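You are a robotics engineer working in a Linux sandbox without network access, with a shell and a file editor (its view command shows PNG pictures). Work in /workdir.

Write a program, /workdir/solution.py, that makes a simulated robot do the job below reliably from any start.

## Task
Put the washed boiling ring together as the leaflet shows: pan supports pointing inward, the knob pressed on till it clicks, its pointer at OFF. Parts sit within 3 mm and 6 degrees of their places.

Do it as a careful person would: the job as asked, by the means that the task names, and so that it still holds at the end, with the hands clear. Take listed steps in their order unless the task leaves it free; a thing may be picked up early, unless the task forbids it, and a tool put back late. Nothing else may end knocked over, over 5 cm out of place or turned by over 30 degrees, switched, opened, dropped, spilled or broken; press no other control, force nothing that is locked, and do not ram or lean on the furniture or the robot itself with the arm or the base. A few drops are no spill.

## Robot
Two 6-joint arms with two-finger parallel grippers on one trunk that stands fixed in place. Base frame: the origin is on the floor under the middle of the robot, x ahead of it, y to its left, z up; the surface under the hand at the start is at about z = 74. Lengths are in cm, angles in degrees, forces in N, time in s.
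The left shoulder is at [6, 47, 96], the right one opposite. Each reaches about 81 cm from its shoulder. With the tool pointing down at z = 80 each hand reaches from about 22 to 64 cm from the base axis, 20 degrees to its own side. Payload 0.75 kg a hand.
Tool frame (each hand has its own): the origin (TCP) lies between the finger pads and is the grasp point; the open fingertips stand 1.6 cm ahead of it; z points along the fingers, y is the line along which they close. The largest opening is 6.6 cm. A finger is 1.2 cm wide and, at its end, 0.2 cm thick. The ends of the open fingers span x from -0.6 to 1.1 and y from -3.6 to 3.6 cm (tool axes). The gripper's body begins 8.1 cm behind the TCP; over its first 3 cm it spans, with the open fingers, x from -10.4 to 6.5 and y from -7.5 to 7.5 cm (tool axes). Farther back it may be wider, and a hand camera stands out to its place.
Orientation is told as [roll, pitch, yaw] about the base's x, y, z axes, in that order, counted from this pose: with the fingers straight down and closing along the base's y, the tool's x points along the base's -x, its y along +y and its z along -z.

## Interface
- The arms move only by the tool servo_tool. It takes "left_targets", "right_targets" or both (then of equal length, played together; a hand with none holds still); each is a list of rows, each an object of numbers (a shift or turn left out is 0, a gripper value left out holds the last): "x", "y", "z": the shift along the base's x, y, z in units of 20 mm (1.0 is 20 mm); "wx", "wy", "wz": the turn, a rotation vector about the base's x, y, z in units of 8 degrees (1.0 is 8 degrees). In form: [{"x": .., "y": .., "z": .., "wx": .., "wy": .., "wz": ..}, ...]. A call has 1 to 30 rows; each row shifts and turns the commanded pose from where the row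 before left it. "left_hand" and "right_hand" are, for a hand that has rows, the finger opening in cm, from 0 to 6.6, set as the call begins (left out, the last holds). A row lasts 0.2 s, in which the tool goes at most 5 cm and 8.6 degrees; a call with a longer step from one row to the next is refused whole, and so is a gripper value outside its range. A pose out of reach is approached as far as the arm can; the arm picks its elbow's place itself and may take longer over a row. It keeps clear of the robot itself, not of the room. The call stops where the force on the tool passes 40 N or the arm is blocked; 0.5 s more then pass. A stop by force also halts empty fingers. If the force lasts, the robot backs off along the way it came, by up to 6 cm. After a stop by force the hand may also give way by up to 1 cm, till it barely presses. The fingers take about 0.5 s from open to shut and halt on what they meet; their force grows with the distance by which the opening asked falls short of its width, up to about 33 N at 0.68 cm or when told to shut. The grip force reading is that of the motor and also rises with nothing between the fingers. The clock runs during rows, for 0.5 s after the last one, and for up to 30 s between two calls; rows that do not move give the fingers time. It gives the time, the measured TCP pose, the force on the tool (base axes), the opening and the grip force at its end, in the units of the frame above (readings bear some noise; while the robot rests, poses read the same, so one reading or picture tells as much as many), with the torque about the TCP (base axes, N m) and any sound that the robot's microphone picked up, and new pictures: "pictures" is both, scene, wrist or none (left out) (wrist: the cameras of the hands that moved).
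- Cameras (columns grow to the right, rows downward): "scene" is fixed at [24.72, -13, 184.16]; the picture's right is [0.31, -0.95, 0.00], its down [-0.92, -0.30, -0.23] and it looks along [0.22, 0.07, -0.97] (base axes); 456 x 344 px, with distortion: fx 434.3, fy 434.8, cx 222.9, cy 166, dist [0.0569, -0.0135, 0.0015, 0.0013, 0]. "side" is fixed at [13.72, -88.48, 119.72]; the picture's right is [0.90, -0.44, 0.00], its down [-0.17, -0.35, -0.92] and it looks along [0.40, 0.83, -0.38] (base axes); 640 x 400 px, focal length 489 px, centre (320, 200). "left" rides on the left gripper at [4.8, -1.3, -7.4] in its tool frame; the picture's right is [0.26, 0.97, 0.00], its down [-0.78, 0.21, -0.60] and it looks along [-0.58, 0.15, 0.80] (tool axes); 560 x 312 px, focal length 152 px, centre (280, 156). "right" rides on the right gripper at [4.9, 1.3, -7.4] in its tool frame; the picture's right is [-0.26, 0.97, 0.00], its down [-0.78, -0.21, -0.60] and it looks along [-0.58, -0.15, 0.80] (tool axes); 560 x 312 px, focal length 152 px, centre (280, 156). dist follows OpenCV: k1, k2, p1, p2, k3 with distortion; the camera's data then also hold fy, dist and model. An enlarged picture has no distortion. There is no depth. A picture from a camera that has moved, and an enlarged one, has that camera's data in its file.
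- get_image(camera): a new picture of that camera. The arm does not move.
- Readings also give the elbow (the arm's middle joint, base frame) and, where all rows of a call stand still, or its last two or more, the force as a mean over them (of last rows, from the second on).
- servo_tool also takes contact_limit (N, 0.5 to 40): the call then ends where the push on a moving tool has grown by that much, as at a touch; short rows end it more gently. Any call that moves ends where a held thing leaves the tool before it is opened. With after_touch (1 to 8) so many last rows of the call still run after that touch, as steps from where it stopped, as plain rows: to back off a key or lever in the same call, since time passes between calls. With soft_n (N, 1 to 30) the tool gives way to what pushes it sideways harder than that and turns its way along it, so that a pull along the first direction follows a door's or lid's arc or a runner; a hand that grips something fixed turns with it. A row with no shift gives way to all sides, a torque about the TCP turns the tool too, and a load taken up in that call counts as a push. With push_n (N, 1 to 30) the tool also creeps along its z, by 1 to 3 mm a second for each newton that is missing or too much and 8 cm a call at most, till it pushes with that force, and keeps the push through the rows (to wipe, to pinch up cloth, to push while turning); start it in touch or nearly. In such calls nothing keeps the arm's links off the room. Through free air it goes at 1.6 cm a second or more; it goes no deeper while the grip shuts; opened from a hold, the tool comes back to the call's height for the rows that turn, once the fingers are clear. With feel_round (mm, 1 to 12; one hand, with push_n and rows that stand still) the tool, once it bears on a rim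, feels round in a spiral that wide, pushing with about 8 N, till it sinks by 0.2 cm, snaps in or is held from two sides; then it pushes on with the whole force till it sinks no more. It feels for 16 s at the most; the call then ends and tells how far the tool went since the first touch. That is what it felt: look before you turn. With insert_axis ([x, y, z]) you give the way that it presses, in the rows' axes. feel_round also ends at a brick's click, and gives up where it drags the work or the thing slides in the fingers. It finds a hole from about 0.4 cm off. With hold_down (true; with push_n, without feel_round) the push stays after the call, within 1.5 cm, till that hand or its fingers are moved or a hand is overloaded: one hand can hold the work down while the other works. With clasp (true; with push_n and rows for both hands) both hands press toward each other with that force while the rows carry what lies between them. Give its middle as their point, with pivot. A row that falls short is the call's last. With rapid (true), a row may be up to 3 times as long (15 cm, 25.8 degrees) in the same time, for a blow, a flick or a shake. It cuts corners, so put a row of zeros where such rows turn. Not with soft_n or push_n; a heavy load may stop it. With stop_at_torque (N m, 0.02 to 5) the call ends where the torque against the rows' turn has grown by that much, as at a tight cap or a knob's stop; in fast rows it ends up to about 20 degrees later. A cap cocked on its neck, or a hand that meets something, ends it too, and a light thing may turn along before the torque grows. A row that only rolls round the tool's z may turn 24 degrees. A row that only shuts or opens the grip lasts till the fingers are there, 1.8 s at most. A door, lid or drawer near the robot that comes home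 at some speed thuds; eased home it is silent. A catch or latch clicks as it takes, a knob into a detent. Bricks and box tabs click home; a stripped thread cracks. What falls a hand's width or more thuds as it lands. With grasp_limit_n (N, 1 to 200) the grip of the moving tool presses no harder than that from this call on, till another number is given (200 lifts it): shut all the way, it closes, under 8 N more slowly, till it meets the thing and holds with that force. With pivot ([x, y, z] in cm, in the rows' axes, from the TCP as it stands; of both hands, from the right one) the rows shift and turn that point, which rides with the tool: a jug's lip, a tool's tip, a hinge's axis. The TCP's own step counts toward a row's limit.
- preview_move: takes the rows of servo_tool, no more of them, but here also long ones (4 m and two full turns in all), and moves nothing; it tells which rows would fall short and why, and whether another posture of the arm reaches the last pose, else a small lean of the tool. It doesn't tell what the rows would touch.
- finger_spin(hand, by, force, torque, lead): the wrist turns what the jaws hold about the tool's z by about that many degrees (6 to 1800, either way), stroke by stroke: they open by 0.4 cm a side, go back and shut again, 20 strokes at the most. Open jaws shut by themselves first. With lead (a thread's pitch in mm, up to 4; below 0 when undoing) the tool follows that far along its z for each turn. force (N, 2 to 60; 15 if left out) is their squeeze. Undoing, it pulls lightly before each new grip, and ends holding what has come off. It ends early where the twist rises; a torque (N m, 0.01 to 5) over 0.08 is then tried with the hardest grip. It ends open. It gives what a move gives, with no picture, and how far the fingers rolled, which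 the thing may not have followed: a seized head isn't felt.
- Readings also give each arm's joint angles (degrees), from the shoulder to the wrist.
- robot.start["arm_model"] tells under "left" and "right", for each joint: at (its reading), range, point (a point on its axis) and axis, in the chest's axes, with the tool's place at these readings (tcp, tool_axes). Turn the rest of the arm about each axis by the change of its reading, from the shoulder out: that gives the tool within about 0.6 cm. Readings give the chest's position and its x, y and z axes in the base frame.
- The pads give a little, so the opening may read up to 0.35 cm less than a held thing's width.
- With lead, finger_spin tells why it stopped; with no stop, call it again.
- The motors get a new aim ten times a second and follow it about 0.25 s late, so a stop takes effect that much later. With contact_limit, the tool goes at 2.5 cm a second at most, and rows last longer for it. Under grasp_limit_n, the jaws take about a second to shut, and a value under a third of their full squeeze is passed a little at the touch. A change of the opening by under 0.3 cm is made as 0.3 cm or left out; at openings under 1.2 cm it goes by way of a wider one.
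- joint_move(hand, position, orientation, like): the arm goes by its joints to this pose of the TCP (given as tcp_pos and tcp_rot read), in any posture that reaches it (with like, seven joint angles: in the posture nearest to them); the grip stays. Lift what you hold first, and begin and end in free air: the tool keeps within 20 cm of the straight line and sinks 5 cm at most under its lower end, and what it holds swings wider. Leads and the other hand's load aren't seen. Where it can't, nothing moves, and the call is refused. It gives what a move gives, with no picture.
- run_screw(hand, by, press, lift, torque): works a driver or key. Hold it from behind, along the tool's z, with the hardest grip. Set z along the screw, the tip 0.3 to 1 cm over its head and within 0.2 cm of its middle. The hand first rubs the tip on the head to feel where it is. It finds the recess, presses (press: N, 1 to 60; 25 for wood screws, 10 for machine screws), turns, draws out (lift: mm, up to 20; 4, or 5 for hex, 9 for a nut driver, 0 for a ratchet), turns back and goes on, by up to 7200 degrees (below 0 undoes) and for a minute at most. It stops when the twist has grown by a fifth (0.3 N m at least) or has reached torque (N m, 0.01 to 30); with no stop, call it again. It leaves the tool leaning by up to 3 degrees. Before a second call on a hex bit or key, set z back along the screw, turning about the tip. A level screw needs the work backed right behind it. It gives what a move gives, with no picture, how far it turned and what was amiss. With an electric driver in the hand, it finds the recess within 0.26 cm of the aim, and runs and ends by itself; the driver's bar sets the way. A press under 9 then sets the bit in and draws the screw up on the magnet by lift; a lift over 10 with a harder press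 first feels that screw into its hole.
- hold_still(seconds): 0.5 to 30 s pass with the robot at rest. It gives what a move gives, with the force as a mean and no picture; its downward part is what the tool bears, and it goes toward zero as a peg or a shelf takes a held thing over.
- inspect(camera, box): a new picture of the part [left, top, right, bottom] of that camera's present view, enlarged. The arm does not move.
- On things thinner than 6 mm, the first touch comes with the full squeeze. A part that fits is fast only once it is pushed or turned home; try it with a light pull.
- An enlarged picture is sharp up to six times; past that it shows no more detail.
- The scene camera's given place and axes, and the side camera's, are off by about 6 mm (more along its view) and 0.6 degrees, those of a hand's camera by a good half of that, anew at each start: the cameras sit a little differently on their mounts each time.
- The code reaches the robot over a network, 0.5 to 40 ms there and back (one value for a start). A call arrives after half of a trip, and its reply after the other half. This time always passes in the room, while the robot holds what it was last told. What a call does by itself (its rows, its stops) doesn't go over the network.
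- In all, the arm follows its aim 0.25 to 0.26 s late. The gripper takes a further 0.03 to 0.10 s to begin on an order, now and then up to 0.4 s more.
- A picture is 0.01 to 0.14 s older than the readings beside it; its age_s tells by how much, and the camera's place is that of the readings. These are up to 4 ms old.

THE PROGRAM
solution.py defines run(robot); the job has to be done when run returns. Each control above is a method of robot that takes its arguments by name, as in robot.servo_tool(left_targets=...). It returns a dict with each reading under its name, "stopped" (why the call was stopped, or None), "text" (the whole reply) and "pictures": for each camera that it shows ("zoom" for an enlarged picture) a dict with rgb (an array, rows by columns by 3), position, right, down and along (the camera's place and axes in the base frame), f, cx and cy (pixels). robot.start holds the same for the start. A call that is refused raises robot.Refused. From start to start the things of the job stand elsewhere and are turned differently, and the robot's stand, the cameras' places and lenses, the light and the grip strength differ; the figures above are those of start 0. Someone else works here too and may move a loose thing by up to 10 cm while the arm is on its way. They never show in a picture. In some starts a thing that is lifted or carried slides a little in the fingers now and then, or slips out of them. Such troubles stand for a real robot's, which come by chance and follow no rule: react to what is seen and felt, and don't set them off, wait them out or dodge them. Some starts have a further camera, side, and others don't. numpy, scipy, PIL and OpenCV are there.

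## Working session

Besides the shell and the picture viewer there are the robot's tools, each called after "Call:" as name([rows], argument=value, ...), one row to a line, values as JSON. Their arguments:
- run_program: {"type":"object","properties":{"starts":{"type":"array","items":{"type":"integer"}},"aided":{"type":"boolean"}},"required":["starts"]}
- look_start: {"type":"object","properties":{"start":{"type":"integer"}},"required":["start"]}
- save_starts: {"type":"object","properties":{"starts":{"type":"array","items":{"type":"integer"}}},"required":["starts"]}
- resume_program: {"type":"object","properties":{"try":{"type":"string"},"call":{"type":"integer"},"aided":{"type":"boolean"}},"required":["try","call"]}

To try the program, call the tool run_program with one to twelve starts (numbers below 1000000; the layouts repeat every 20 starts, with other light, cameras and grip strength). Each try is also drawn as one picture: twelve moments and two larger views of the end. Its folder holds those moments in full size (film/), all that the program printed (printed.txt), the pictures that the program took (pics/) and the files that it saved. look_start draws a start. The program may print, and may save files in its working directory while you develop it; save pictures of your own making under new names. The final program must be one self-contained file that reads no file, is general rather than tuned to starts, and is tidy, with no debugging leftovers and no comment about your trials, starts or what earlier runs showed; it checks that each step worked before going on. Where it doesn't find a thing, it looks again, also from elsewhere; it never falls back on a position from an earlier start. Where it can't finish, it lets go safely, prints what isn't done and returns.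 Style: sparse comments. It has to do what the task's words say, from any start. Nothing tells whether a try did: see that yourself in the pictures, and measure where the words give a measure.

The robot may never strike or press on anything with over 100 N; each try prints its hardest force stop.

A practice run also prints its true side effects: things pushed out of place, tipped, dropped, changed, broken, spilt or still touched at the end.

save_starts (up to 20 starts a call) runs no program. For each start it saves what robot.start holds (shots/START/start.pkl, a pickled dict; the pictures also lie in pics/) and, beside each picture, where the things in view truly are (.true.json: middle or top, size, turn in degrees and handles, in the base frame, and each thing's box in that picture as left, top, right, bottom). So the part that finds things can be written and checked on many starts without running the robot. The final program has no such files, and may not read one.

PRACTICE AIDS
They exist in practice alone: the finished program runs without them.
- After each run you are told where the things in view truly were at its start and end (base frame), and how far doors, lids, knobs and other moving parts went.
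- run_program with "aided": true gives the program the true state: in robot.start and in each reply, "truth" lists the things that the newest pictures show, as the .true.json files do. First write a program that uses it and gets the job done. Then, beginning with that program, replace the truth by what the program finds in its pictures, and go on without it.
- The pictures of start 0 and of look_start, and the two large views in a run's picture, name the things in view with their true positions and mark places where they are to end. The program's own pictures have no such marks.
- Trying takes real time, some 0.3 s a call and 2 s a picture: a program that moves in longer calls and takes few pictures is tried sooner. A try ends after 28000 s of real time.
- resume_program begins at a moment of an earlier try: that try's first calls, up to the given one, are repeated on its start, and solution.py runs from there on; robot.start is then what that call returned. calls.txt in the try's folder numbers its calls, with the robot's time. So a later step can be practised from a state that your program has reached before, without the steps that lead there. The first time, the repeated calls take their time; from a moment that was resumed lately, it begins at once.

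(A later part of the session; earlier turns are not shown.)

```bash
cd /workdir; cat src/g_plan.py src/h_scene.py
```

```text
# ---------------------------------------------------------------- planning

BACK = pose([0, 0, -3.5])
DETOUR = 1.5
TURNS = np.array([pose(yaw=a) for a in range(0, 360, 10)])
Move = namedtuple('Move', 'cost planner hand grip turn end final')

# A support that is out of reach square on is pinched askew; the closing fingers turn it straight.
SKEWS = np.array(box((-20, -10, 0, 10, 20), (0,), range(-45, 46, 15)))
SLANTS = np.array([pose(rot=turn(skew * DEG)) for skew in SKEWS])
SLANT_COST = 2.5 + norm(SKEWS / [10, 1, 15]) ** 2 / 3


class Part:
    """seat: its pose on the body once it is put on; failed: hands and grips with which moving it went wrong."""

    def __init__(self, kind, place):
        self.kind, self.pose, self.seat, self.failed = kind, place, None, []


STAND = Part(Kind('stand', [], [lump(70, 82.3, half=(17.5, 70))], [], [], None, 0, 0, is_round=False), np.eye(4))


def corners(part, place=None):
    return apply(part.pose if place is None else place, part.kind.points)


def placed(parts, shift):
    return [Part(p.kind, shift @ p.pose) for p in parts]


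def moved(balls, T):
    centres = balls[:, :3] @ np.swapaxes(T[..., :3, :3], -1, -2) + T[..., None, :3, 3]
    return np.concatenate([centres, balls[:, 3:] + 0 * centres[..., :1]], -1)


def arm_balls(hand, tips, gap):
    """Balls that cover hand and forearm; the first eight lie on the fingers' ends."""
    q = joints(hand, tips @ inv(TIPS))[0]
    elbow = shoulder(hand) + turn(q[..., :1] * UP) @ turn(q[..., 1:2] * AXES[1]) @ [UPPER_ARM[0], 0, UPPER_ARM[1]]
    balls = moved(hand_balls(gap), tips)
    elbow = np.concatenate([elbow, 4 + 0 * elbow[..., :1]], -1)[..., None, :]
    return np.concatenate([balls, balls[..., -1:, :] + np.c_[[.2, .4, .6]] * (elbow - balls[..., -1:, :])], -2)


def clearance(balls, parts):
    """How near any of the balls (..., n, 4) comes to the parts, 6 cm at most."""
    least = np.full(balls.shape[:-1], 6.)
    for part in parts:
        near = norm(balls[..., :3] - apply(part.pose, part.kind.middle)) - balls[..., 3] < part.kind.radius + 6
        for T, half, radius in part.kind.lumps if near.any() else ():
            p = abs(apply(inv(part.pose @ T), balls[near][:, :3])) - half
            plan = norm(p[:, :2].clip(0)) + p[:, :2].max(1).clip(None, 0) - radius
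            p = np.c_[plan, p[:, 2]]
            least[near] = np.minimum(least[near], norm(p.clip(0)) + p.max(1).clip(None, 0) - balls[near][:, 3])
    return least.min(-1)


def gap_between(a, b):
    return min(clearance(moved(a.kind.balls, a.pose), [b]), clearance(moved(b.kind.balls, b.pose), [a]))


def strain(hand, tips):
    """What a pose costs the arm: grows toward the end of its reach and of its wrist's range."""
    q, margin = joints(hand, tips @ inv(TIPS))
    q = q / DEG
    slack = np.stack([(margin - .5) / 1.2, (q[..., 4] - 12) / 6, (118 - q[..., 4]) / 6,
                      (105 - abs(q[..., 3])) / 15, (168 - abs(q[..., 5])) / 5])
    return np.where(slack.min(0) > 0, [2, 1, 1, 1, 1] @ np.exp(-slack.clip(0)), np.inf) + (q[..., 5] / 300) ** 2


def in_reach(hand, tips):
    """The pose, drawn toward the shoulder as far as is needed."""
    tips = tips.copy()
    inward = (shoulder(hand) - tips[:3, 3] + 21 * tips[:3, 2]) * [1, 1, 0]
    for _ in range(150):
        if joints(hand, tips @ inv(TIPS))[1] > .3:
            break
        tips[:3, 3] += .2 * inward / norm(inward)
    return tips


def free_spots(part, others, body, area):
    """Level places on the deck, or on the table within the area, where the part may rest for a while."""
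    kind, rng = part.kind, np.random.RandomState(0)
    rests = kind.rests[:1] if tilt_of(part.pose) < 45 else kind.rests
    count = 400 if kind.is_round else 5000
    spots = np.array([pose([x, y, body[2, 3]], yaw=a) @ rests[i % len(rests)]
                      for i, (x, y, a) in enumerate(rng.uniform([28, -33, 0], [60, 33, 360], (count, 3)))])
    on_deck = (abs(moved(kind.balls, inv(body) @ spots)[..., :2] + [3, 0]) < [15, 12]).all((1, 2))
    spots[~on_deck, 2, 3] += TABLE
    balls = moved(kind.balls, spots)
    inside = (balls[..., :2] @ area[:, :2].T + area[:, 2]).max((1, 2)) < -1
    room = np.minimum(clearance(balls + [0, 0, 1.6, 0], others),
                      clearance(balls, [p for p in others if p.kind is not BODY]))
    return spots[(on_deck | inside) & (room > 1.4)]


class Planner:
    """Works out by which hands, grips and stops on the way a part gets to one of the seats."""

    def __init__(self, part, seats, parts, body, area):
        self.part, self.kind, self.seats, self.body, self.area = part, part.kind, np.array(seats), body, area
        self.others = [p for p in parts if p is not part]
        self.holds = [(hand, grip) for hand in SIDE for grip in part.kind.grips]
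        self.turns = TURNS if part.kind.is_round else TURNS[:1]
        self.extra = np.array([grip.cost + sum(h == hand and norm(change(g.tips, grip.tips)[3:]) < 20 * DEG
                                               for h, g in part.failed) for hand, grip in self.holds])

    def handling(self, hand, grip, places, bottom, seating):
        """What it costs to take or leave the part at each of these places with this hand and grip."""
        tips, table = places @ grip.tips, self.body[2, 3] + TABLE
        rise = self.kind.entry - self.kind.seat + 1.5 if seating else 3
        balls = hand_balls(grip.gap)
        low = tips[:, 2, 3:] + tips[:, 2, :3] @ balls[:, :3].T - balls[:, 3]
        good = np.flatnonzero((low[:, :8].min(1) > bottom) & (low[:, 8:].min(1) > table - .2) & (tips[:, 2, 2] < 0))
        cost = np.full(len(places), np.inf)
        if len(good):
            stages = np.stack([tips[good], tips[good] @ BACK, pose(rise * UP) @ tips[good]])
            cost[good] = (strain(hand, stages.reshape(-1, 4, 4)).reshape(3, -1).max(0)
                          + (np.arccos(-tips[good, 2, 2].clip(-1)) / (50 * DEG)) ** 3)
            stages, good = stages[:, np.isfinite(cost[good])], good[np.isfinite(cost[good])]
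        if len(good):
            balls = arm_balls(hand, stages.reshape(-1, 4, 4), grip.gap)
            ends, rest = balls[:, :8], balls[:, 8:]
            room = np.min([clearance(rest, self.others + [STAND]), (rest @ [0, 0, 1, -1]).min(1) - table + .5,
                           clearance(ends, [p for p in self.others if p.seat is None]) + .2], 0).reshape(3, -1).min(0)
            cost[good] += np.where(room > .3, 2.5 * np.exp(-(room.clip(0) - .3) / .6), np.inf)
            if not seating:
                cost[good] += 4 * (clearance(ends, self.others).reshape(3, -1).min(0) < .1)
        return cost

    def costs(self, holds, places, seating=False):
        """By hold, place and turn of the part about its own axis."""
        turned = (places[:, None] @ self.turns).reshape(-1, 4, 4)
        bottom = moved(self.kind.balls, turned)[..., 2].min(1)
        cost = [self.handling(*hold, turned, bottom, seating) for hold in holds]
        return np.reshape(cost, (len(holds), len(places), len(self.turns)))

    @cached_property
    def relays(self):
        """Spots for a stop on the way, what each hold costs there, and what it costs to go on from each."""
        spots = free_spots(self.part, self.others, self.body, self.area)[:30 if self.kind.is_round else 1500]
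        stays = self.costs(self.holds, spots)
        stay = stays.min(2)
        onward = direct = self.costs(self.holds, self.seats, True).min((1, 2))
        for _ in range(2):
            worth = (stay + (self.extra + onward)[:, None]).min(0) + DETOUR
            onward = np.minimum(direct, (stay + worth).min(1, initial=np.inf))
        return spots, stays, worth

    @cached_property
    def takes(self):
        """For each hold: what it costs to take the part, and the turn of the part that the hand aims at."""
        found, bottom = [], corners(self.part)[:, 2].min()
        for (hand, grip), extra in zip(self.holds, self.extra):
            cost, turns = self.handling(hand, grip, self.part.pose @ self.turns, bottom, False), self.turns
            if np.isinf(cost.min()) and self.kind is SUPPORT and grip.width < 1 and tilt_of(self.part.pose) < 10:
                turns = pose(grip.tips[:3, 3]) @ SLANTS @ pose(-grip.tips[:3, 3])
                wide = Grip(grip.tips, grip.width, OPEN)
                cost = self.handling(hand, wide, self.part.pose @ turns, bottom, False) + SLANT_COST
            found.append((cost.min() + extra, turns[cost.argmin()]))
        return found

    def move(self, relay, hold=None):
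        """The best next move: with any hand and grip, or on with the hold that the part is in."""
        holds, takes = ([hold], [(0, ALONE)]) if hold else (self.holds, self.takes)
        places, puts = self.seats, self.costs(holds, self.seats, True)
        if relay:
            spots, stays, worth = self.relays
            stays = self.costs(holds, spots) if hold else stays
            places, puts = np.vstack([places, spots]), np.hstack([puts, stays + worth[:, None]])
        total = np.array([cost for cost, _ in takes])[:, None, None] + puts
        i, j, k = np.unravel_index(total.argmin(), total.shape)
        return Move(total.min(), self, *holds[i], takes[i][1], places[j] @ self.turns[k], j < len(self.seats))


# ---------------------------------------------------------------- the view from above

AREA = np.array([[20., -62.], [86., 66.]])
SCALE = 8.


def overhead(robot, name, table, camera=None):
    """What a camera would show if it looked straight down, pieced together from enlargements."""
    whole = Picture(robot.get_image(camera=name)['pictures'][name])
    camera = whole.camera if camera is None else camera
    eye = camera[:3, 3]
    size = ((AREA[1] - AREA[0])[::-1] * SCALE).astype(int)
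    centre = (AREA[1] - eye[:2])[::-1] * SCALE
    u, v = np.meshgrid(np.arange(size[0]) + .5, np.arange(size[1]) + .5)
    ground = np.dstack([AREA[1, 0] - v / SCALE, AREA[1, 1] - u / SCALE, table + 0 * u])

    def warped(picture):
        uv = picture.pixel(apply(inv(camera), ground)).astype(np.float32)
        rgb = cv2.remap(picture.rgb, uv, None, cv2.INTER_CUBIC, borderMode=cv2.BORDER_REPLICATE)
        return rgb.astype(np.float32), np.minimum(uv, picture.size - 1 - uv).min(2).clip(0, 25), uv

    coarse, shown, uv = warped(whole)
    low, high = uv[shown > 0].min(0), uv[shown > 0].max(0)
    span = whole.size * min(whole.f / (eye[2] - table) / SCALE, .6)
    corners = [np.linspace(a, max(a, b - s), int((b - a - s) / (.88 * s)) + 2) for a, b, s in zip(low, high, span)]
    total, weights = coarse * 1e-3, np.full(shown.shape, 1e-3)
    for corner in np.stack(np.meshgrid(*corners), -1).reshape(-1, 2):
        if ((uv > corner + .06 * span) & (uv < corner + .94 * span)).all(2).sum() > 500:
            frame = [int(a) for a in np.r_[corner, np.minimum(corner + span, whole.size)].round()]
            tile, weight, _ = warped(Picture(robot.inspect(camera=name, box=frame)['pictures']['zoom']))
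            fair = (weight > 0) & (shown > 0) & (tile.max(2) < 245) & (coarse.max(2) < 245)
            total += tile * coarse[fair].mean(0) / tile[fair].mean(0) * weight[..., None]
            weights += weight
    return Picture(dict(rgb=(total / weights[..., None]).clip(0, 255).astype(np.uint8), position=eye,
                        right=[0, -1, 0], down=[-1, 0, 0], along=-UP, f=SCALE * (eye[2] - table),
                        cx=centre[0], cy=centre[1]))


class Survey:
    """Finds things in the view from above."""

    def __init__(self, view):
        self.view, self.eye = view, inv(view.camera)
        rgb = cv2.GaussianBlur(view.rgb.astype(np.float32), (0, 0), 1) + 4
        r, g, b = (rgb / np.median(rgb[np.ptp(rgb, axis=2) < .25 * rgb.max(2)], 0)).transpose(2, 0, 1)
        warm, red = (((r - b) / r - .25) / .15).clip(0, 1), ((.62 - g / r) / .1).clip(0, 1)
        self.floor = cv2.morphologyEx((cv2.blur(warm, (15, 15)) > .5).astype(np.uint8), cv2.MORPH_OPEN,
                                      np.ones((45, 45), np.uint8))
        top = np.where((self.floor == 0) & (g > .55), g, 1)
        local = cv2.medianBlur((top[::8, ::8] * 100).clip(1, 255).astype(np.uint8), 31)
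        dark = ((.85 - g * 100 / cv2.resize(local, g.shape[::-1])) / .2).clip(0, 1)
        self.colours = {'dark': dark * (1 - warm), 'grey': (1 - dark) * (1 - warm),
                        'brass': warm * (1 - red), 'red': warm * red}

    def tint(self, kind, points):
        return self.view.read(self.colours[kind.colour], points).mean(-1) if kind.colour else 0

    def outline(self, points):
        mask = np.zeros(self.floor.shape, np.uint8)
        cv2.fillConvexPoly(mask, cv2.convexHull(self.view.pixel(apply(self.eye, points)).astype(np.int32)), 1)
        return mask

    def candidates(self, kind, rests, level, free, count, block=16, coarse=1):
        """The best places on a grid for a thing that rests in one of these ways on the free part of a level."""
        steps = np.arange(-block / 2, block / 2, .1 + .4 * coarse)
        grid = np.stack(np.meshgrid(steps, steps, 0), -1).reshape(-1, 3)
        found = []
        for middle in box(*(np.arange(a, b - 4, block) + block / 2 for a, b in AREA.T), (level,)):
            shifts = grid[self.view.read(free, apply(self.eye, grid + middle)) > 0]
            for rest in rests if len(shifts) else ():
                T, offset = self.eye @ pose(middle) @ rest, (shifts @ self.eye[:3, :3].T)[:, None]
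                for _, points, normals in samples([self.view], [(kind.shapes, ALONE)], T, [], kind.radius + 2):
                    score = self.view.nearness(apply(T, points) + offset, normals, coarse).mean(1)
                    score += .25 * self.tint(kind, apply(T, kind.core) + offset)
                    found += [(score[i], pose(shifts[i] + middle) @ rest) for i in np.argsort(-score)[:12]]
        chosen = []
        for _, T in sorted(found, key=lambda f: -f[0])[:1500]:
            if len(chosen) < count and all(norm(change(C, T) * [1, 1, 1, 3, 3, 3]) > 2 for C in chosen):
                chosen.append(T)
        return chosen

    def fit(self, kind, guess, cov, beside):
        """A score and the refined place."""
        screens = [(p.kind.shapes, self.eye @ p.pose) for p in beside]
        fit = Fit([self.view], [(kind.shapes, ALONE)], self.eye @ guess, levelled(cov, guess), screens, tries=0)
        place = self.view.camera @ fit.pose
        score = fit.match * min(1, fit.count / 40) + .5 * self.tint(kind, apply(fit.pose, kind.core))
        if kind.colour not in (None, 'grey'):
            shape = self.outline(apply(place, kind.points))
            halo = cv2.dilate(shape, np.ones((25, 25), np.uint8)) > cv2.dilate(shape, np.ones((11, 11), np.uint8))
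            score -= .6 * self.colours[kind.colour][halo].sum() / (halo.sum() + 1)
        return score, place

    def body(self, table, fitted):
        """The body's place; fitted are the parts that sit on it."""
        rests = [pose(yaw=a) for a in range(-60, 61, 4)]
        score, place = max((self.fit(BODY, T, spread([.7, .7, 1], .6, 3), placed(fitted, T))
                            for T in self.candidates(BODY, rests, table - TABLE, 1 - self.floor, 4, 64, 2)),
                           key=lambda f: f[0])
        return place if score > .5 else None

    def parts(self, wanted, body, known, refuted):
        """Gives the best fitting places to the wanted kinds, none of them overlapping another or a known thing."""
        deck = self.outline(apply(body, box((-18.9, 13), (-13, 13), (0,))))
        free = 1 - np.max([self.floor] + [self.outline(corners(p)) for p in known if p.kind is not BODY], 0)
        found = []
        for kind in dict.fromkeys(wanted):
            for rest in kind.rests:
                rests = [pose(yaw=a) @ rest for a in range(0, 360, 360 if kind.is_round else 15)]
                for level, mask in ((TABLE, free > deck), (0, free & deck)):
                    usual = rest is kind.rests[0] and level == TABLE
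                    for T in self.candidates(kind, rests, body[2, 3] + level, mask, 3 + 4 * usual * wanted.count(kind)):
                        score, place = self.fit(kind, T, spread([.4, .4, .15], .5, 6), known)
                        doubts = sum(p.kind is kind and norm(corners(p) - apply(place, kind.points)).max() < 2
                                     for p in refuted)
                        found.append((score + .1 * usual - .2 * doubts, Part(kind, place)))
        parts = []
        for score, part in sorted(found, key=lambda f: -f[0]):
            if (score > .9 and [p.kind for p in parts].count(part.kind) < wanted.count(part.kind)
                    and all(gap_between(part, other) > -.4 for other in parts + known)):
                parts.append(part)
        return parts
```

```bash
cd /workdir; cat src/i_job.py; cat dev/dbg.py dev/truth.py dev/rec.py dev/mk.sh
```

```text
# ---------------------------------------------------------------- the job

OFFSET_SPREAD = np.array([1.2, .5, .5, 3, 2, 3]) * DEG
BODY_SPREAD = np.array([1.5, 1.5, .3, DEG])
DRIFT = np.r_[[.05 * DEG] * 6, .02, .02, .005, .05 * DEG]


class Job:
    def __init__(self, robot):
        self.robot = robot
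        self.arms = {hand: Arm(robot, hand) for hand in SIDE}
        self.cov = np.diag(np.r_[OFFSET_SPREAD, OFFSET_SPREAD, BODY_SPREAD] ** 2)
        self.body, self.parts, self.ready = None, [], set()

    def table(self):
        return self.body.pose[2, 3] + TABLE

    def seated(self):
        return [p for p in self.parts if p.seat is not None]

    # ---- seeing

    def screens(self, arm, without):
        """All else that may stand in the hand camera's way."""
        eye = inv(arm.camera())
        things = [(p.kind.shapes, inv(arm.mount) @ arm.held if p is arm.load else eye @ p.pose)
                  for p in self.parts if p not in without]
        return [arm.fingers()] + [(shapes, T) for shapes, T in things if norm(T[:3, 3]) < 45]

    def observe(self, arm, pictures, group, place, own):
        """Fits things at a place that is unsure by own; what is seen also corrects the offsets and the body's place."""
        index, on_body = np.r_[np.arange(6) + 6 * (arm.hand == 'right'), 12:16], group[0].seat is not None

        def predict(d):
            camera = forward(arm.hand, arm.angles() + d[:6])[0] @ TIPS @ arm.mount
            return inv(camera) @ (place @ pose(d[6:9], yaw=d[9] / DEG) if on_body else pose(d[8] * UP) @ place)

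        guess, H = predict(np.zeros(10)), np.zeros((6, 16))
        H[:, index] = np.transpose([change(guess, predict(d)) / 1e-4 for d in np.eye(10) * 1e-4])
        self.cov[index, index] += DRIFT ** 2
        cov = H @ self.cov @ H.T + carried(spread(.1, .25), inv(arm.tips()) @ place) + own
        fit = Fit(pictures, [(p.kind.shapes, p.seat if on_body else ALONE) for p in group], guess, cov,
                  self.screens(arm, group))
        if fit.match < .5 or fit.count < 20:
            raise Trouble(f'the {group[0].kind.name} is not where it was')
        gain = self.cov @ H.T @ np.linalg.inv(cov)
        d = gain @ change(guess, fit.pose)
        self.cov -= gain @ (cov - fit.cov) @ gain.T
        for i, each in enumerate(self.arms.values()):
            each.offsets = each.offsets + d[6 * i:6 * i + 6]
        self.body.pose = self.body.pose @ pose(d[12:15], yaw=d[15] / DEG)
        for part in self.parts:
            part.pose = pose(d[14] * UP) @ part.pose if part.seat is None else self.body.pose @ part.seat
        return arm.camera() @ fit.pose

    def see_body(self, arm, pictures):
        return self.observe(arm, pictures, self.seated(), self.body.pose, 0)

    def see_part(self, arm, pictures, part, place, shift, tilt, yaw):
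        own = spread(shift, tilt, .01 if part.kind.is_round else yaw)
        part.pose = self.observe(arm, pictures, [part], place, own)
        return part.pose

    def see_load(self, arm, pictures, body=None, fresh=False):
        """Finds the load in the hand; unless it is freshly taken, only a clearly better fit counts as a slide."""
        kind, guess = arm.load.kind, inv(arm.mount) @ arm.held
        if body is not None:
            behind = [(p.kind.shapes, inv(arm.camera()) @ body @ p.seat) for p in self.seated()]
            pictures = [p.without(behind, [arm.fingers(), (kind.shapes, guess)]) for p in pictures]

        def fitted(shift, tilt, tries):
            cov = carried(spread([shift, shift / 3, shift], [tilt / 3, tilt], tilt / 3), pose([0, 0, .5]) @ arm.held)
            return Fit(pictures, [(kind.shapes, ALONE)], guess, cov, [arm.fingers()], tries)

        fit, slid = fitted(.15, 2, 2) if fresh else fitted(.04, .4, 0), fitted(.4, 6, 3)
        if slid.quality > fit.quality + .05:
            fit = slid
        if fit.match < .45 or fit.count < 15:
            raise Trouble(f'the {kind.name} is not in the hand as it was')
        held = arm.mount @ fit.pose
        arm.held = held @ pose(yaw=-yaw_of(inv(arm.held) @ held) if kind.is_round else 0)

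    def calibrate(self, arm):
        """Looks at the body from three sides, and finds the fingertips in these pictures."""
        toward = self.body.pose[:3, 3] - shoulder(arm.hand)
        bearing, views, found = np.arctan2(toward[1], toward[0]) / DEG, [], []
        fingers = inv(arm.mount)
        for swing, lean, roll, back in ((0, 10, 0, 12), (25, 30, 40, 8), (-25, 25, -40, 6)):
            T = (pose(self.body.pose[:3, 3] + 13 * UP, yaw=bearing + swing)
                 @ pose([-back, 0, 0], turn([0, -lean * DEG, 0]) @ turn(UP * roll * DEG) @ TOOL_DOWN))
            self.travel(arm, in_reach(arm.hand, T), OPEN)
            pictures = arm.look(apply(arm.tips(), box((-1, 1), (-4, 4), (-3, 0))))
            views.append((arm.reply, pictures))
            found.append(change(fingers, Fit(pictures, [(finger_shapes(OPEN), ALONE)], fingers,
                                             carried(spread([.25, .25, .45], .3), fingers)).pose))
        arm.mount = inv(fingers @ nudge(np.median(found, 0)))
        for arm.reply, pictures in views:
            self.see_body(arm, pictures)

    def survey(self):
        for arm in self.arms.values():
            self.park(arm)
        survey = Survey(overhead(self.robot, 74.))
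        score, place = survey.body(74.)
        seen = Part(BODY, place)
        self.body = Part(BODY, pose([*place[:2, 3], 81.], yaw=yaw_of(place)))
        self.body.seat = ALONE
        found = survey.parts(STACK + [SUPPORT] * 4 + [KNOB], seen)
        self.parts = [self.body]
        for arm in self.arms.values():
            self.calibrate(arm)
            self.park(arm)
        for part in found:
            T = self.body.pose @ inv(place) @ part.pose
            self.parts.append(Part(part.kind, pose([*T[:2, 3], self.table()], yaw=yaw_of(T))))

    # ---- moving

    def travel(self, arm, goal, gap=None):
        """Goes up, then across to a place above the goal, high enough to clear everything."""
        others = [p for p in self.parts if p is not arm.load]
        table = self.table() if self.body else 74.

        def balls(tips):
            hand = arm_balls(arm.hand, tips, OPEN)
            return np.concatenate([hand, moved(arm.load.kind.balls, tips @ arm.held)], -2) if arm.load else hand

        def lowest(tips):
            return (balls(tips) @ [0, 0, 1, -1]).min() - table

        for level in np.arange(11, 32, 1.5):
            ends = [in_reach(arm.hand, pose(max(0, level - lowest(T)) * UP) @ T) for T in (arm.tips(), goal)]
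            a, b = (arm.solve(T) for T in ends)
            path = np.linspace(a, b, int(abs(b - a).max() / DEG / 3) + 2)
            tips = np.array([forward(arm.hand, q)[0] @ TIPS for q in path])
            if clearance(balls(tips), others).min() > 2.5 and lowest(tips) > 10:
                break
        if norm(change(arm.tips(), ends[0])) > .3:
            arm.line(ends[0])
        arm.follow(path[1:], 2. if arm.load else 4., gap)

    def park(self, arm):
        goal = pose([20, 50 * SIDE[arm.hand], 106], TOOL_DOWN)
        if norm(change(arm.tips(), goal)) > 6:
            self.travel(arm, goal)

    def take(self, arm, part, grip, place):
        self.travel(arm, place @ grip.tips @ BACK, grip.gap)
        place = self.see_part(arm, arm.look(corners(part)), part, place, [.8, .8, .12], .4, 5)
        arm.line(place @ grip.tips @ BACK)
        place = self.see_part(arm, arm.look(corners(part)), part, place, [.25, .25, .2], .8, 2)
        goal = place @ grip.tips
        arm.line(goal @ pose([0, 0, -1.8]), 1.)
        arm.settle(goal @ pose([0, 0, -1.8]), within=(.15, .3), tries=3)
        arm.line(pose(.15 * UP) @ goal, .7)
        arm.settle(goal, within=(.12, .12), tries=4)
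        arm.grip(0)
        arm.load, arm.held = part, inv(arm.tips()) @ place
        arm.held[1, 3] -= apply(arm.held, grip.tips[:3, 3])[1]
        arm.line(pose(3 * UP) @ arm.tips(), .7)
        self.see_load(arm, arm.look(corners(part, arm.tips() @ arm.held)), fresh=True)

    def sight(self, arm, seat):
        """Looks at body and load; gives the seat's place."""
        pictures = arm.look(np.vstack([corners(arm.load, T) for T in (arm.tips() @ arm.held, self.body.pose @ seat)]))
        body = self.see_body(arm, pictures)
        self.see_load(arm, pictures, body)
        return body @ seat

    def seat(self, arm, grip, seat):
        part, kind = arm.load, arm.load.kind

        def tips(height):
            return goal @ pose((height - kind.seat) * UP) @ inv(arm.held)

        def height():
            return (inv(goal) @ arm.tips() @ arm.held)[2, 3] + kind.seat

        goal = self.body.pose @ seat
        self.travel(arm, tips(kind.entry + 2))
        goal = self.sight(arm, seat)
        for attempt in range(4):
            arm.line(tips(kind.entry + 1.2), 1.5)
            goal = self.sight(arm, seat)
            arm.settle(tips(kind.entry), arm.held[:3, 3], .5, (.1, .25), 4)
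            goal = self.sight(arm, seat)
            arm.settle(tips(kind.entry), arm.held[:3, 3], .45, (.05, .28))
            arm.dip(arm.held[:3, 3], goal[2, 3] - kind.seat + max(kind.entry - .8, kind.loose - .15))
            if kind.loose + .1 < height() < kind.entry - .25:
                arm.line(tips(kind.loose - .2), .4, touching=True)
            goal = self.sight(arm, seat)
            if kind is KNOB:
                for extra in (.4, .8, 1.2, 1.6):
                    arm.line(tips(kind.seat - extra), .3, touching=True)
                    goal = self.sight(arm, seat)
                break
            if height() < kind.loose + .35:
                break
        self.release(arm, grip)
        pictures = arm.look(corners(part, goal))
        part.pose = goal
        body = self.see_body(arm, pictures)
        place = self.see_part(arm, pictures, part, body @ seat, [.3, .3, .4], 3, 3)
        part.seat = inv(self.see_body(arm, pictures)) @ place

    def release(self, arm, grip):
        arm.load.pose = arm.tips() @ arm.held
        arm.grip(grip.gap)
        arm.load = None
        arm.line(pose(.5 * UP) @ arm.tips() @ BACK, .8)

    def lay_down(self, arm, grip, place):
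        part = arm.load
        self.travel(arm, pose(2 * UP) @ place @ inv(arm.held))
        arm.line(pose(2 * UP) @ place @ inv(arm.held))
        self.see_load(arm, arm.look(corners(part, arm.tips() @ arm.held)))
        arm.settle(place @ inv(arm.held), arm.held[:3, 3], .7, (.3, .3), 3)
        arm.dip(arm.held[:3, 3], place[2, 3] - .2)
        self.release(arm, grip)
        part.pose = place

    def free_seats(self, kind):
        if kind is SUPPORT:
            return [S for S in SOCKETS if all(norm((p.seat - S)[:3, 3]) > 2 for p in self.seated())]
        return [pose(STEM + kind.seat * UP, yaw=90) if kind is KNOB else pose(kind.seat * UP)]

    def move_one(self, kind):
        lift = pose((kind.loose - kind.seat) * UP)
        seats = [self.body.pose @ S @ lift for S in self.free_seats(kind)]
        ways = [(plan(p, seats, self.parts, self.body.pose), p) for p in self.parts if p.kind is kind and p.seat is None]
        (cost, hand, grip, start, end, final), part = min(ways, key=lambda way: way[0][0])
        arm = self.arms[hand]
        for other in self.arms.values():
            if other is not arm:
                self.park(other)
        seat = inv(self.body.pose) @ end @ inv(lift)
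        self.take(arm, part, grip, start)
        if final:
            self.seat(arm, grip, seat)
        else:
            self.lay_down(arm, grip, end)

    def assemble(self):
        self.survey()
        for kind in STACK + [SUPPORT, KNOB]:
            while any(p.kind is kind and p.seat is None for p in self.parts):
                self.move_one(kind)
        for arm in self.arms.values():
            self.park(arm)

# ---- debugging layer
_out=[]
def _v(a,d=2): return '['+' '.join(f'{x:.{d}f}' for x in a)+']'
def _p(*a): print(*a)
_F=Fit.__init__; _fits=[]
def _fit(s,pictures,things,guess,cov,screens=(),tries=3):
    _F(s,pictures,things,guess,cov,screens,tries); _fits.append(s)
    if pictures[0].size[0]<1000:
        nm=lambda sh:next((k.name for k in list(NAMES.values()) if k.shapes is sh),'fingers')
        _R.notes.append(dict(call=len(_R.log)-1,n=len(pictures),things=[(nm(a),b) for a,b in things],screens=[(nm(a),b) for a,b in screens],guess=guess,cov=cov,pose=s.pose,match=s.match,count=s.count,gap=_R.last.get(_hand[0]+'_finger_gap')))
Fit.__init__=_fit
_hand=['left']
def _truth(part,near):
    tp=true_parts(_R.last.get('truth',[])); c=[t for t in tp if t.kind is part.kind]
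    if not c or not _B: return ''
    B=[t for t in tp if t.kind is BODY]; B=B[0].pose if B else _B[0]
    mid=lambda k:apply(near,[1.75*(k is SUPPORT),0,{DISH:.9,HEAD:2.5,LARGE:1.1,RING:.43,SMALL:1.7,CAP:.85,SUPPORT:4.15,KNOB:1.1}[k]])
    t=min(c,key=lambda t:norm(apply(inv(B),t.t['centre'])-mid(part.kind))); tc=apply(inv(B),t.t['centre'])
    return f" TRUE c{_v(tc)} err{_v(mid(part.kind)-tc)} tilt {t.t['tilt']}"+('' if part.kind.is_round else f" yaw {wrap(t.t['yaw']+180-yaw_of(B)):.0f}")
def _desc(T): return f"{_v(T[:3,3])} tilt {tilt_of(T):.1f} yaw {yaw_of(T):.1f}"
def _wrap(cls,name,after=None,before=None):
    f=getattr(cls,name)
    def g(s,*a,**k):
        if before: before(s,*a,**k)
        try: r=f(s,*a,**k)
        except Trouble as e:
            if name.startswith('see'): _p(f'   #{len(_R.log)-1} {name} FAILED m={_fits[-1].match:.2f} n={_fits[-1].count}')
            raise
        if after: after(s,r,*a,**k)
        return r
    setattr(cls,name,g)
def _m(): f=_fits[-1]; return f"#{len(_R.log)-1} m={f.match:.2f} n={f.count} d{_v(change(f.guess,f.pose)*[1,1,1,1/DEG,1/DEG,1/DEG],1)}"
def _sb(s,r,arm,*a,**k):
    _p('   body',_m()); s._seen=r
def _sp(s,r,arm,pics,part,*a,**k): T=inv(s.body.pose)@r; _p('   part',_m(),_desc(T),_truth(part,T))
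def _sl(s,r,arm,pics,body=None,**k):
    T=inv(s.body.pose if body is None else body)@arm.tips()@arm.held; a,b=_fits[-2:]
    _p(f'   load q {a.quality:.2f}/{b.quality:.2f}',_m() if b.quality>a.quality+.05 else f'm={a.match:.2f} n={a.count}',f'gap {arm.gap():.2f}',_desc(T),_truth(arm.load,T))
_wrap(Job,'see_body',_sb); _wrap(Job,'see_part',_sp); _wrap(Job,'see_load',_sl)
_wrap(Arm,'look',before=lambda s,*a,**k:_hand.__setitem__(0,s.hand))
def _st(s,r,goal,point=(0,0,0),*a,**k): r or _p(f'   settle {r} #{len(_R.log)-1}',_v(apply(s.tips(),point)-apply(goal,point)))
_wrap(Arm,'dip',lambda s,r,point,level:_p(f'   dip #{len(_R.log)-1} short {apply(s.tips(),point)[2]-level:.2f} F',_v(s.reply[s.hand+'_force'],0)))
_wrap(Arm,'settle',_st)
def _ln(s,r,goal,*a,**k):
    if k.get('touching'): _p(f'   pressed #{len(_R.log)-1}',_v((s.tips()-goal)[:3,3]),'F',_v(s.reply[s.hand+'_force'],0))
_wrap(Arm,'line',_ln)
def _sd(s,r,*a,**k):
    x=[l for l in s.reply['text'].split('\n') if 'sound' in l or 'hear' in l or 'click' in l or 'thud' in l]
    if x: _p('   SOUND',x)
_wrap(Arm,'send',_sd)
_wrap(Job,'take',before=lambda s,arm,part,grip,place:_p(f'TAKE {part.kind.name} {arm.hand} lean {grip.lean} w {grip.width:.1f} at',_desc(place),f"#{len(_R.log)-1} t={_R.last['time']:.0f}"))
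_wrap(Job,'seat',before=lambda s,arm,grip,seat:_p(' SEAT',_desc(seat)))
_wrap(Job,'lay_down',before=lambda s,arm,grip,place:_p(' LAY',_desc(place)))
_wrap(Job,'calibrate',lambda s,r,arm:_p('CAL',arm.hand,_v(arm.offsets/DEG),_desc(s.body.pose),'true',_desc(_B[0]) if _B else ''))
def run(robot):
    global _R,_B
    import traceback
    _R=Recorder(robot); _B=[t.pose for t in true_parts(robot.start.get('truth',[])) if t.kind is BODY]
    real=sys.stdout; sys.stdout=open('dbg.txt','w'); t0=_tm.process_time(); msg='done'
    try: _main(_R)
    except Exception: msg=traceback.format_exc(); print(msg)
    finally: sys.stdout.close(); sys.stdout=real; _R.dump()
    print(msg[-400:],f'cpu {_tm.process_time()-t0:.0f}')
import sys
def _main(R): Job(R).assemble()
NAMES={k.name:k for k in STACK+[SUPPORT,KNOB,BODY]}; NAMES.update({'burner cover ring':RING,'gas knob':KNOB,'boiling ring body':BODY})
def true_parts(truth):
    out=[]
    for t in truth:
        k=NAMES.get(t['name']); c=t['centre']
        if k is BODY: out.insert(0,Part(k,pose([c[0],c[1],t['foot_top_z'][0]+7],yaw=t['yaw']+90)@pose([2,0,0])))
        elif k: out.append(Part(k,pose([c[0],c[1],t['foot_top_z'][0]],yaw=t['yaw']+180)@pose([-1.75*(k is SUPPORT),0,0])))
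        if k: (out[0] if k is BODY else out[-1]).t=t
    return out

import pickle as _pk, time as _tm
np.set_printoptions(precision=2,suppress=True,linewidth=170)
class Recorder:
    """records all calls"""
    def __init__(s,robot):
        s.robot=robot; s.start=robot.start; s.Refused=robot.Refused; s.last=dict(robot.start); s.tag=''; s.log=[('start','',{},robot.start)]; s.notes=[]
    def __getattr__(s,name):
        def f(**k):
            r=getattr(s.robot,name)(**k); s.last.update({a:b for a,b in r.items() if a!='pictures'})
            P={c:dict(p,rgb=None,file=len(s.log)) for c,p in r.get('pictures',{}).items()}
            for c,p in r.get('pictures',{}).items(): P[c]['jpg']=cv2.imencode('.png',p['rgb'])[1]
            s.log.append((name,s.tag,k,dict(s.last,pictures=P))); return r
        return f
    def dump(s): _pk.dump(s.log,open('log.pkl','wb')); _pk.dump(s.notes,open('notes.pkl','wb'))
#!/bin/bash
# usage: mk.sh [extra files]; builds solution.py from src plus the given dev files
cd /workdir; cat src/*.py > solution.py; for f in "$@"; do cat dev/$f >> solution.py; done
```

```bash
cd /workdir; cat dev/x5.py dev/x4.py dev/pl.py dev/eng.py dev/vw.py dev/lg.py dev/sv.py; ls runs | tail -30; ls shots | head -30
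```

```text
def tr(R,name):
    r=R.get_image(camera='right'); R.inspect(camera='right',box=[170,90,390,215])
    return [(t['centre'],t['tilt'],t['yaw']) for t in r['truth'] if t['name'] in name]
def _main(R):
    N=('burner cover ring','large flame crown')
    print(R.start['right_tcp_pos'],tr(R,N))
    for g in (2.05,2.5,3.3):
        r=R.servo_tool(right_targets=[{}]*4,right_hand=g);print(g,r['right_finger_gap'],r['right_tcp_pos'],r['right_force'],tr(R,N))
    r=R.servo_tool(right_targets=[dict(x=-.102,y=-.066,z=.254)]*10);print(r['right_tcp_pos'],tr(R,N))
import re
def _main(R):
    arm=Arm(R,'right')
    A=forward('right',arm.read())[0]
    def row(A,B):
        sw=Rotation.from_matrix(B[:3,:3]@A[:3,:3].T).as_rotvec()/DEG
        return dict(zip(('x','y','z','wx','wy','wz'),map(float,np.r_[(B-A)[:3,3]/2,sw/8])))
    first=True
    for yaw,lean in ((0,0),(150,0),(150,28),(90,0),(0,-30)):
      for y in (0,-10,-20,-30,-40):
        o=[]
        for z in (66,72,76,82,90,100,110):
            B=pose([36,y,z],turn(UP*yaw*DEG)@turn([0,lean*DEG,0])@TOOL_DOWN)
            rows=[row(A,B)]+[dict(x=-.6)]*29
            try: t=R.preview_move(right_targets=rows)['text']
            except R.Refused as e: t='REF '+str(e)
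            if first: print(t); first=False
            m=re.search(r'row (\d+): ([^;]*); short by ([\d.]+)',t)
            o.append(f"{36-1.2*(int(m[1])-1)+float(m[3]):5.1f}{m[2][-4:]}" if m else t[-9:])
        print(yaw,lean,y,' '.join(o))
from eng import *
import json,time,sys
exec(open('truth.py').read())
def lean(g): return round(np.arccos(-g.tips[2,2])/DEG*(1 if g.tips[2,0]>0 else -1))
def hull(parts): return ConvexHull(np.vstack([apply(p.pose,p.kind.points)[:,:2] for p in parts])).equations
def finish(kind,parts,B,socks,area,line):
    for it in range(4):
        seats=socks if kind is SUPPORT else [B@pose(STEM,yaw=90)] if kind is KNOB else [B@pose(kind.loose*UP)]
        pl=[Planner(p,seats,parts,B,area) for p in parts if p.kind is kind and p.seat is None]
        m=min((p.move(False) for p in pl),key=lambda m:m.cost)
        if m.cost>DETOUR+.5: m=min((p.move(True) for p in pl),key=lambda m:m.cost)
        p=m.planner.part
        if not np.isfinite(m.cost): line.append(f'{kind.name[-5:]}:FAIL {p.pose[:2,3].round()} {yaw_of(p.pose):.0f}'); p.seat=1; return
        line.append(f"{kind.name.split()[0][:3]+kind.name.split()[-1][:1]}:{m.hand[0]}{lean(m.grip)}{'e' if m.grip.width==4.4 else ''}({m.cost:.1f})"+(str(np.round(change(ALONE,m.turn)[3::2]/DEG).astype(int)) if kind is SUPPORT and norm(m.turn-ALONE).max()>0 else '')+('' if m.final else '>')); p.pose=m.end
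        if m.final:
            p.seat=1; socks[:]=[S for S in socks if norm(S[:3,3]-m.end[:3,3])>1]; return
    line.append('LOOP')
def start(s):
    parts=true_parts(json.load(open(f'/workdir/shots/{s}/pics/000_scene.true.json'))['things']); parts[0].seat=np.eye(4); return parts,parts[0].pose
if __name__=='__main__':
  for s in map(int,sys.argv[1:]):
    parts,B=start(s); area=hull(parts)
    line=[]; t0=time.time(); socks=[B@S for S in SOCKETS]
    for kind in STACK+[SUPPORT]*4+[KNOB]: finish(kind,parts,B,socks,area,line)
    print(s,B[:2,3].round(),round(B[2,3],1),round(yaw_of(B)),' '.join(line),round(time.time()-t0),flush=True)
import os,sys
for f in sorted(os.listdir('/workdir/src')):
    if f.endswith('.py'): exec(compile(open('/workdir/src/'+f).read(),f,'exec'))
from lg import *
np.set_printoptions(precision=2,suppress=True,linewidth=170)
def overlay(pic,things,T,screens=(),col=(0,255,0),im=None,sc=1,sp=3):
    if im is None: im=cv2.resize(pic.rgb,None,fx=sc,fy=sc,interpolation=cv2.INTER_CUBIC)
    for _,P,n in samples([pic],things,T,list(screens),sp):
        for u,v in (pic.pixel(apply(T,P))+.5)*sc: im[min(int(v),im.shape[0]-1),min(int(u),im.shape[1]-1)]=col
    return im
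def tcp(r,h): return pose(r[h+'_tcp_pos'],Rotation.from_euler('xyz',r[h+'_tcp_rot'],degrees=True).as_matrix()@TOOL_DOWN)
def fmt(s): return np.r_[s[:3],s[3:]/DEG]
from eng import *
import sys
exec(open('truth.py').read())
def notes(n): return pickle.load(open(rundir(n)+'/notes.pkl','rb'))
def shp(l,gap): return [(finger_shapes(gap) if a=='fingers' else NAMES[a].shapes,b) for a,b in l]
def npics(L,N): 
    c=N['call']; out=[]
    while L[c][0] in('inspect','get_image'): out.insert(0,Picture(list(L[c][3]['pictures'].values())[0])); c-=1
    return out
def draw(L,NS,call,which=-1,raw=False):
    ns=[N for N in NS if N['call']==call]; p=npics(L,ns[0])[which]; im=p.rgb.copy()
    for N,col in zip(ns,[(0,255,0),(255,0,255),(0,255,255)]):
        if not raw: overlay(p,shp(N['things'],N['gap']),N['pose'],shp(N['screens'],N['gap']),col,im)
    cv2.putText(im,str(call),(4,16),0,.55,(255,255,0),2); return im
if __name__=='__main__':
    L=load(sys.argv[1]); NS=notes(sys.argv[1])
    ims=[draw(L,NS,int(a.strip('wr')),0 if 'w' in a else -1,'r' in a) for a in sys.argv[2:]]
    mosaic(ims,2 if len(ims)<7 else 3,scale=1.3 if len(ims)<7 else .9)
import pickle,cv2,numpy as np,glob
def rundir(n): return glob.glob(f'/workdir/runs/{n}')[0] if isinstance(n,str) else glob.glob(f'/workdir/runs/{int(n):03d}_*')[0]
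def load(n): return pickle.load(open(rundir(n)+'/log.pkl','rb'))
def pics(L): 
    return [(i,e[1],c,p,e[3]) for i,e in enumerate(L) for c,p in e[3].get('pictures',{}).items()]
def mosaic(ims,cols,name='a',size=None,scale=1):
    if size is None: size=(int(ims[0].shape[1]*scale),int(ims[0].shape[0]*scale))
    ims=[cv2.resize(i if i.ndim==3 else np.dstack([i]*3),size,interpolation=cv2.INTER_AREA if size[0]<i.shape[1] else cv2.INTER_CUBIC) for i in ims]
    while len(ims)%cols: ims.append(np.zeros_like(ims[0]))
    cv2.imwrite(f'/workdir/v/{name}.png',np.vstack([np.hstack(ims[i:i+cols]) for i in range(0,len(ims),cols)])[...,::-1])
def proj(c,P):
    d=np.asarray(P,float)-c['position']; z=d@c['along']
    return np.stack([c['cx']+c['f']*(d@c['right'])/z,c['cy']+c['f']*(d@c['down'])/z],-1)
def rect(cs,o,ex,ey,xr,yr,s,grid=1):
    xs=np.arange(xr[0],xr[1],1/s); ys=np.arange(yr[1],yr[0],-1/s)
    X,Y=np.meshgrid(xs,ys); P=np.array(o)+X[...,None]*np.array(ex)+Y[...,None]*np.array(ey)
    out=np.zeros(X.shape+(3,),np.uint8)
    for c in cs:
        uv=(proj(c,P)-0.5).astype(np.float32); h,w=c['rgb'].shape[:2]
        m=(uv[...,0]>0)&(uv[...,0]<w-1)&(uv[...,1]>0)&(uv[...,1]<h-1)
        out[m]=cv2.remap(c['rgb'],uv[...,0],uv[...,1],cv2.INTER_CUBIC)[m]
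    for x in np.arange(np.ceil(xr[0]),xr[1],grid):
        for y in np.arange(np.ceil(yr[0]),yr[1],grid):
            cv2.circle(out,(int(round((x-xr[0])*s)),int(round((yr[1]-y)*s))),1,(0,255,255) if x%5 or y%5 else (255,0,0),-1)
    return out
_load=load
def load(n):
    L=_load(n)
    for e in L:
        for p in e[3].get('pictures',{}).values():
            if 'jpg' in p: p['rgb']=cv2.imdecode(p.pop('jpg'),1)
    return L
from eng import *
import sys,time
exec(open('truth.py').read())
class Replay:
    def __init__(s,L,i=None): s.q=[e for e in L if e[1]=='survey'] if i is None else L[i:]
    def get_image(s,**k): return s.q.pop(0)[3]
    def inspect(s,**k): return s.q.pop(0)[3] if s.q and s.q[0][0]=='inspect' else s.last
    def __getattribute__(s,n):
        f=object.__getattribute__(s,n)
        if n!='inspect': return f
        def g(**k): s.last=f(**k); return s.last
        return g
_f=Survey.fit; found=[]
def fit(s,kind,*a): r=_f(s,kind,*a); found.append((*r,kind)); return r
Survey.fit=fit
if __name__=='__main__':
  for n in sys.argv[1:]:
    L=load(n); tp=true_parts(L[0][3]['truth']); t0=time.time(); found.clear()
    S=Survey(overhead(Replay(L),'scene',74)); B=S.body(74,[]); t1=time.time(); fix=tp[0].pose@inv(B)
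    print(n,'body',round(max(f[0] for f in found),2),fmt(change(tp[0].pose,B)),round(t1-t0,1))
    ps=S.parts(STACK+[SUPPORT]*4+[KNOB],B,[Part(BODY,B)],[]); o=[]
    for t in tp[1:]:
        c=[p for p in ps if p.kind is t.kind and norm((fix@p.pose-t.pose)[:2,3])<3 and tilt_of(p.pose)<10]
        if not c: o.append(t.kind.name+' MISSING'); continue
        d=(fix@c[0].pose-t.pose)[:3,3]; wrong=max([f[0] for f in found if f[2] is t.kind and (tilt_of(f[1])>10 or min(norm((fix@f[1]-u.pose)[:2,3]) for u in tp if u.kind is t.kind)>3)],default=0)
        sc=[f[0] for f in found if f[1] is c[0].pose][0]
        o.append(f"{t.kind.name[:3]} {sc:.2f}/{wrong:.2f} {norm(d[:2]):.1f}"+('' if t.kind.is_round else f" {wrap(yaw_of(fix@c[0].pose)-yaw_of(t.pose)):.0f}°"))
    print('   ',' | '.join(o),round(time.time()-t1,1),flush=True)
007_start0
007_start12
007_start5
008_start0
009_start0
009_start13
009_start3
009_start5
010_start0
011_start5
012_start5
013_start5
014_start0
014_start1
014_start2
014_start3
014_start4
014_start5
014_start6
014_start7
014_start8
014_start9
015_start0
016_start0
016_start1
016_start2
016_start3
017_start3
018_start1
019_start1
0
1
10
11
12
13
14
15
16
17
18
19
2
3
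4
5
6
7
8
9
```

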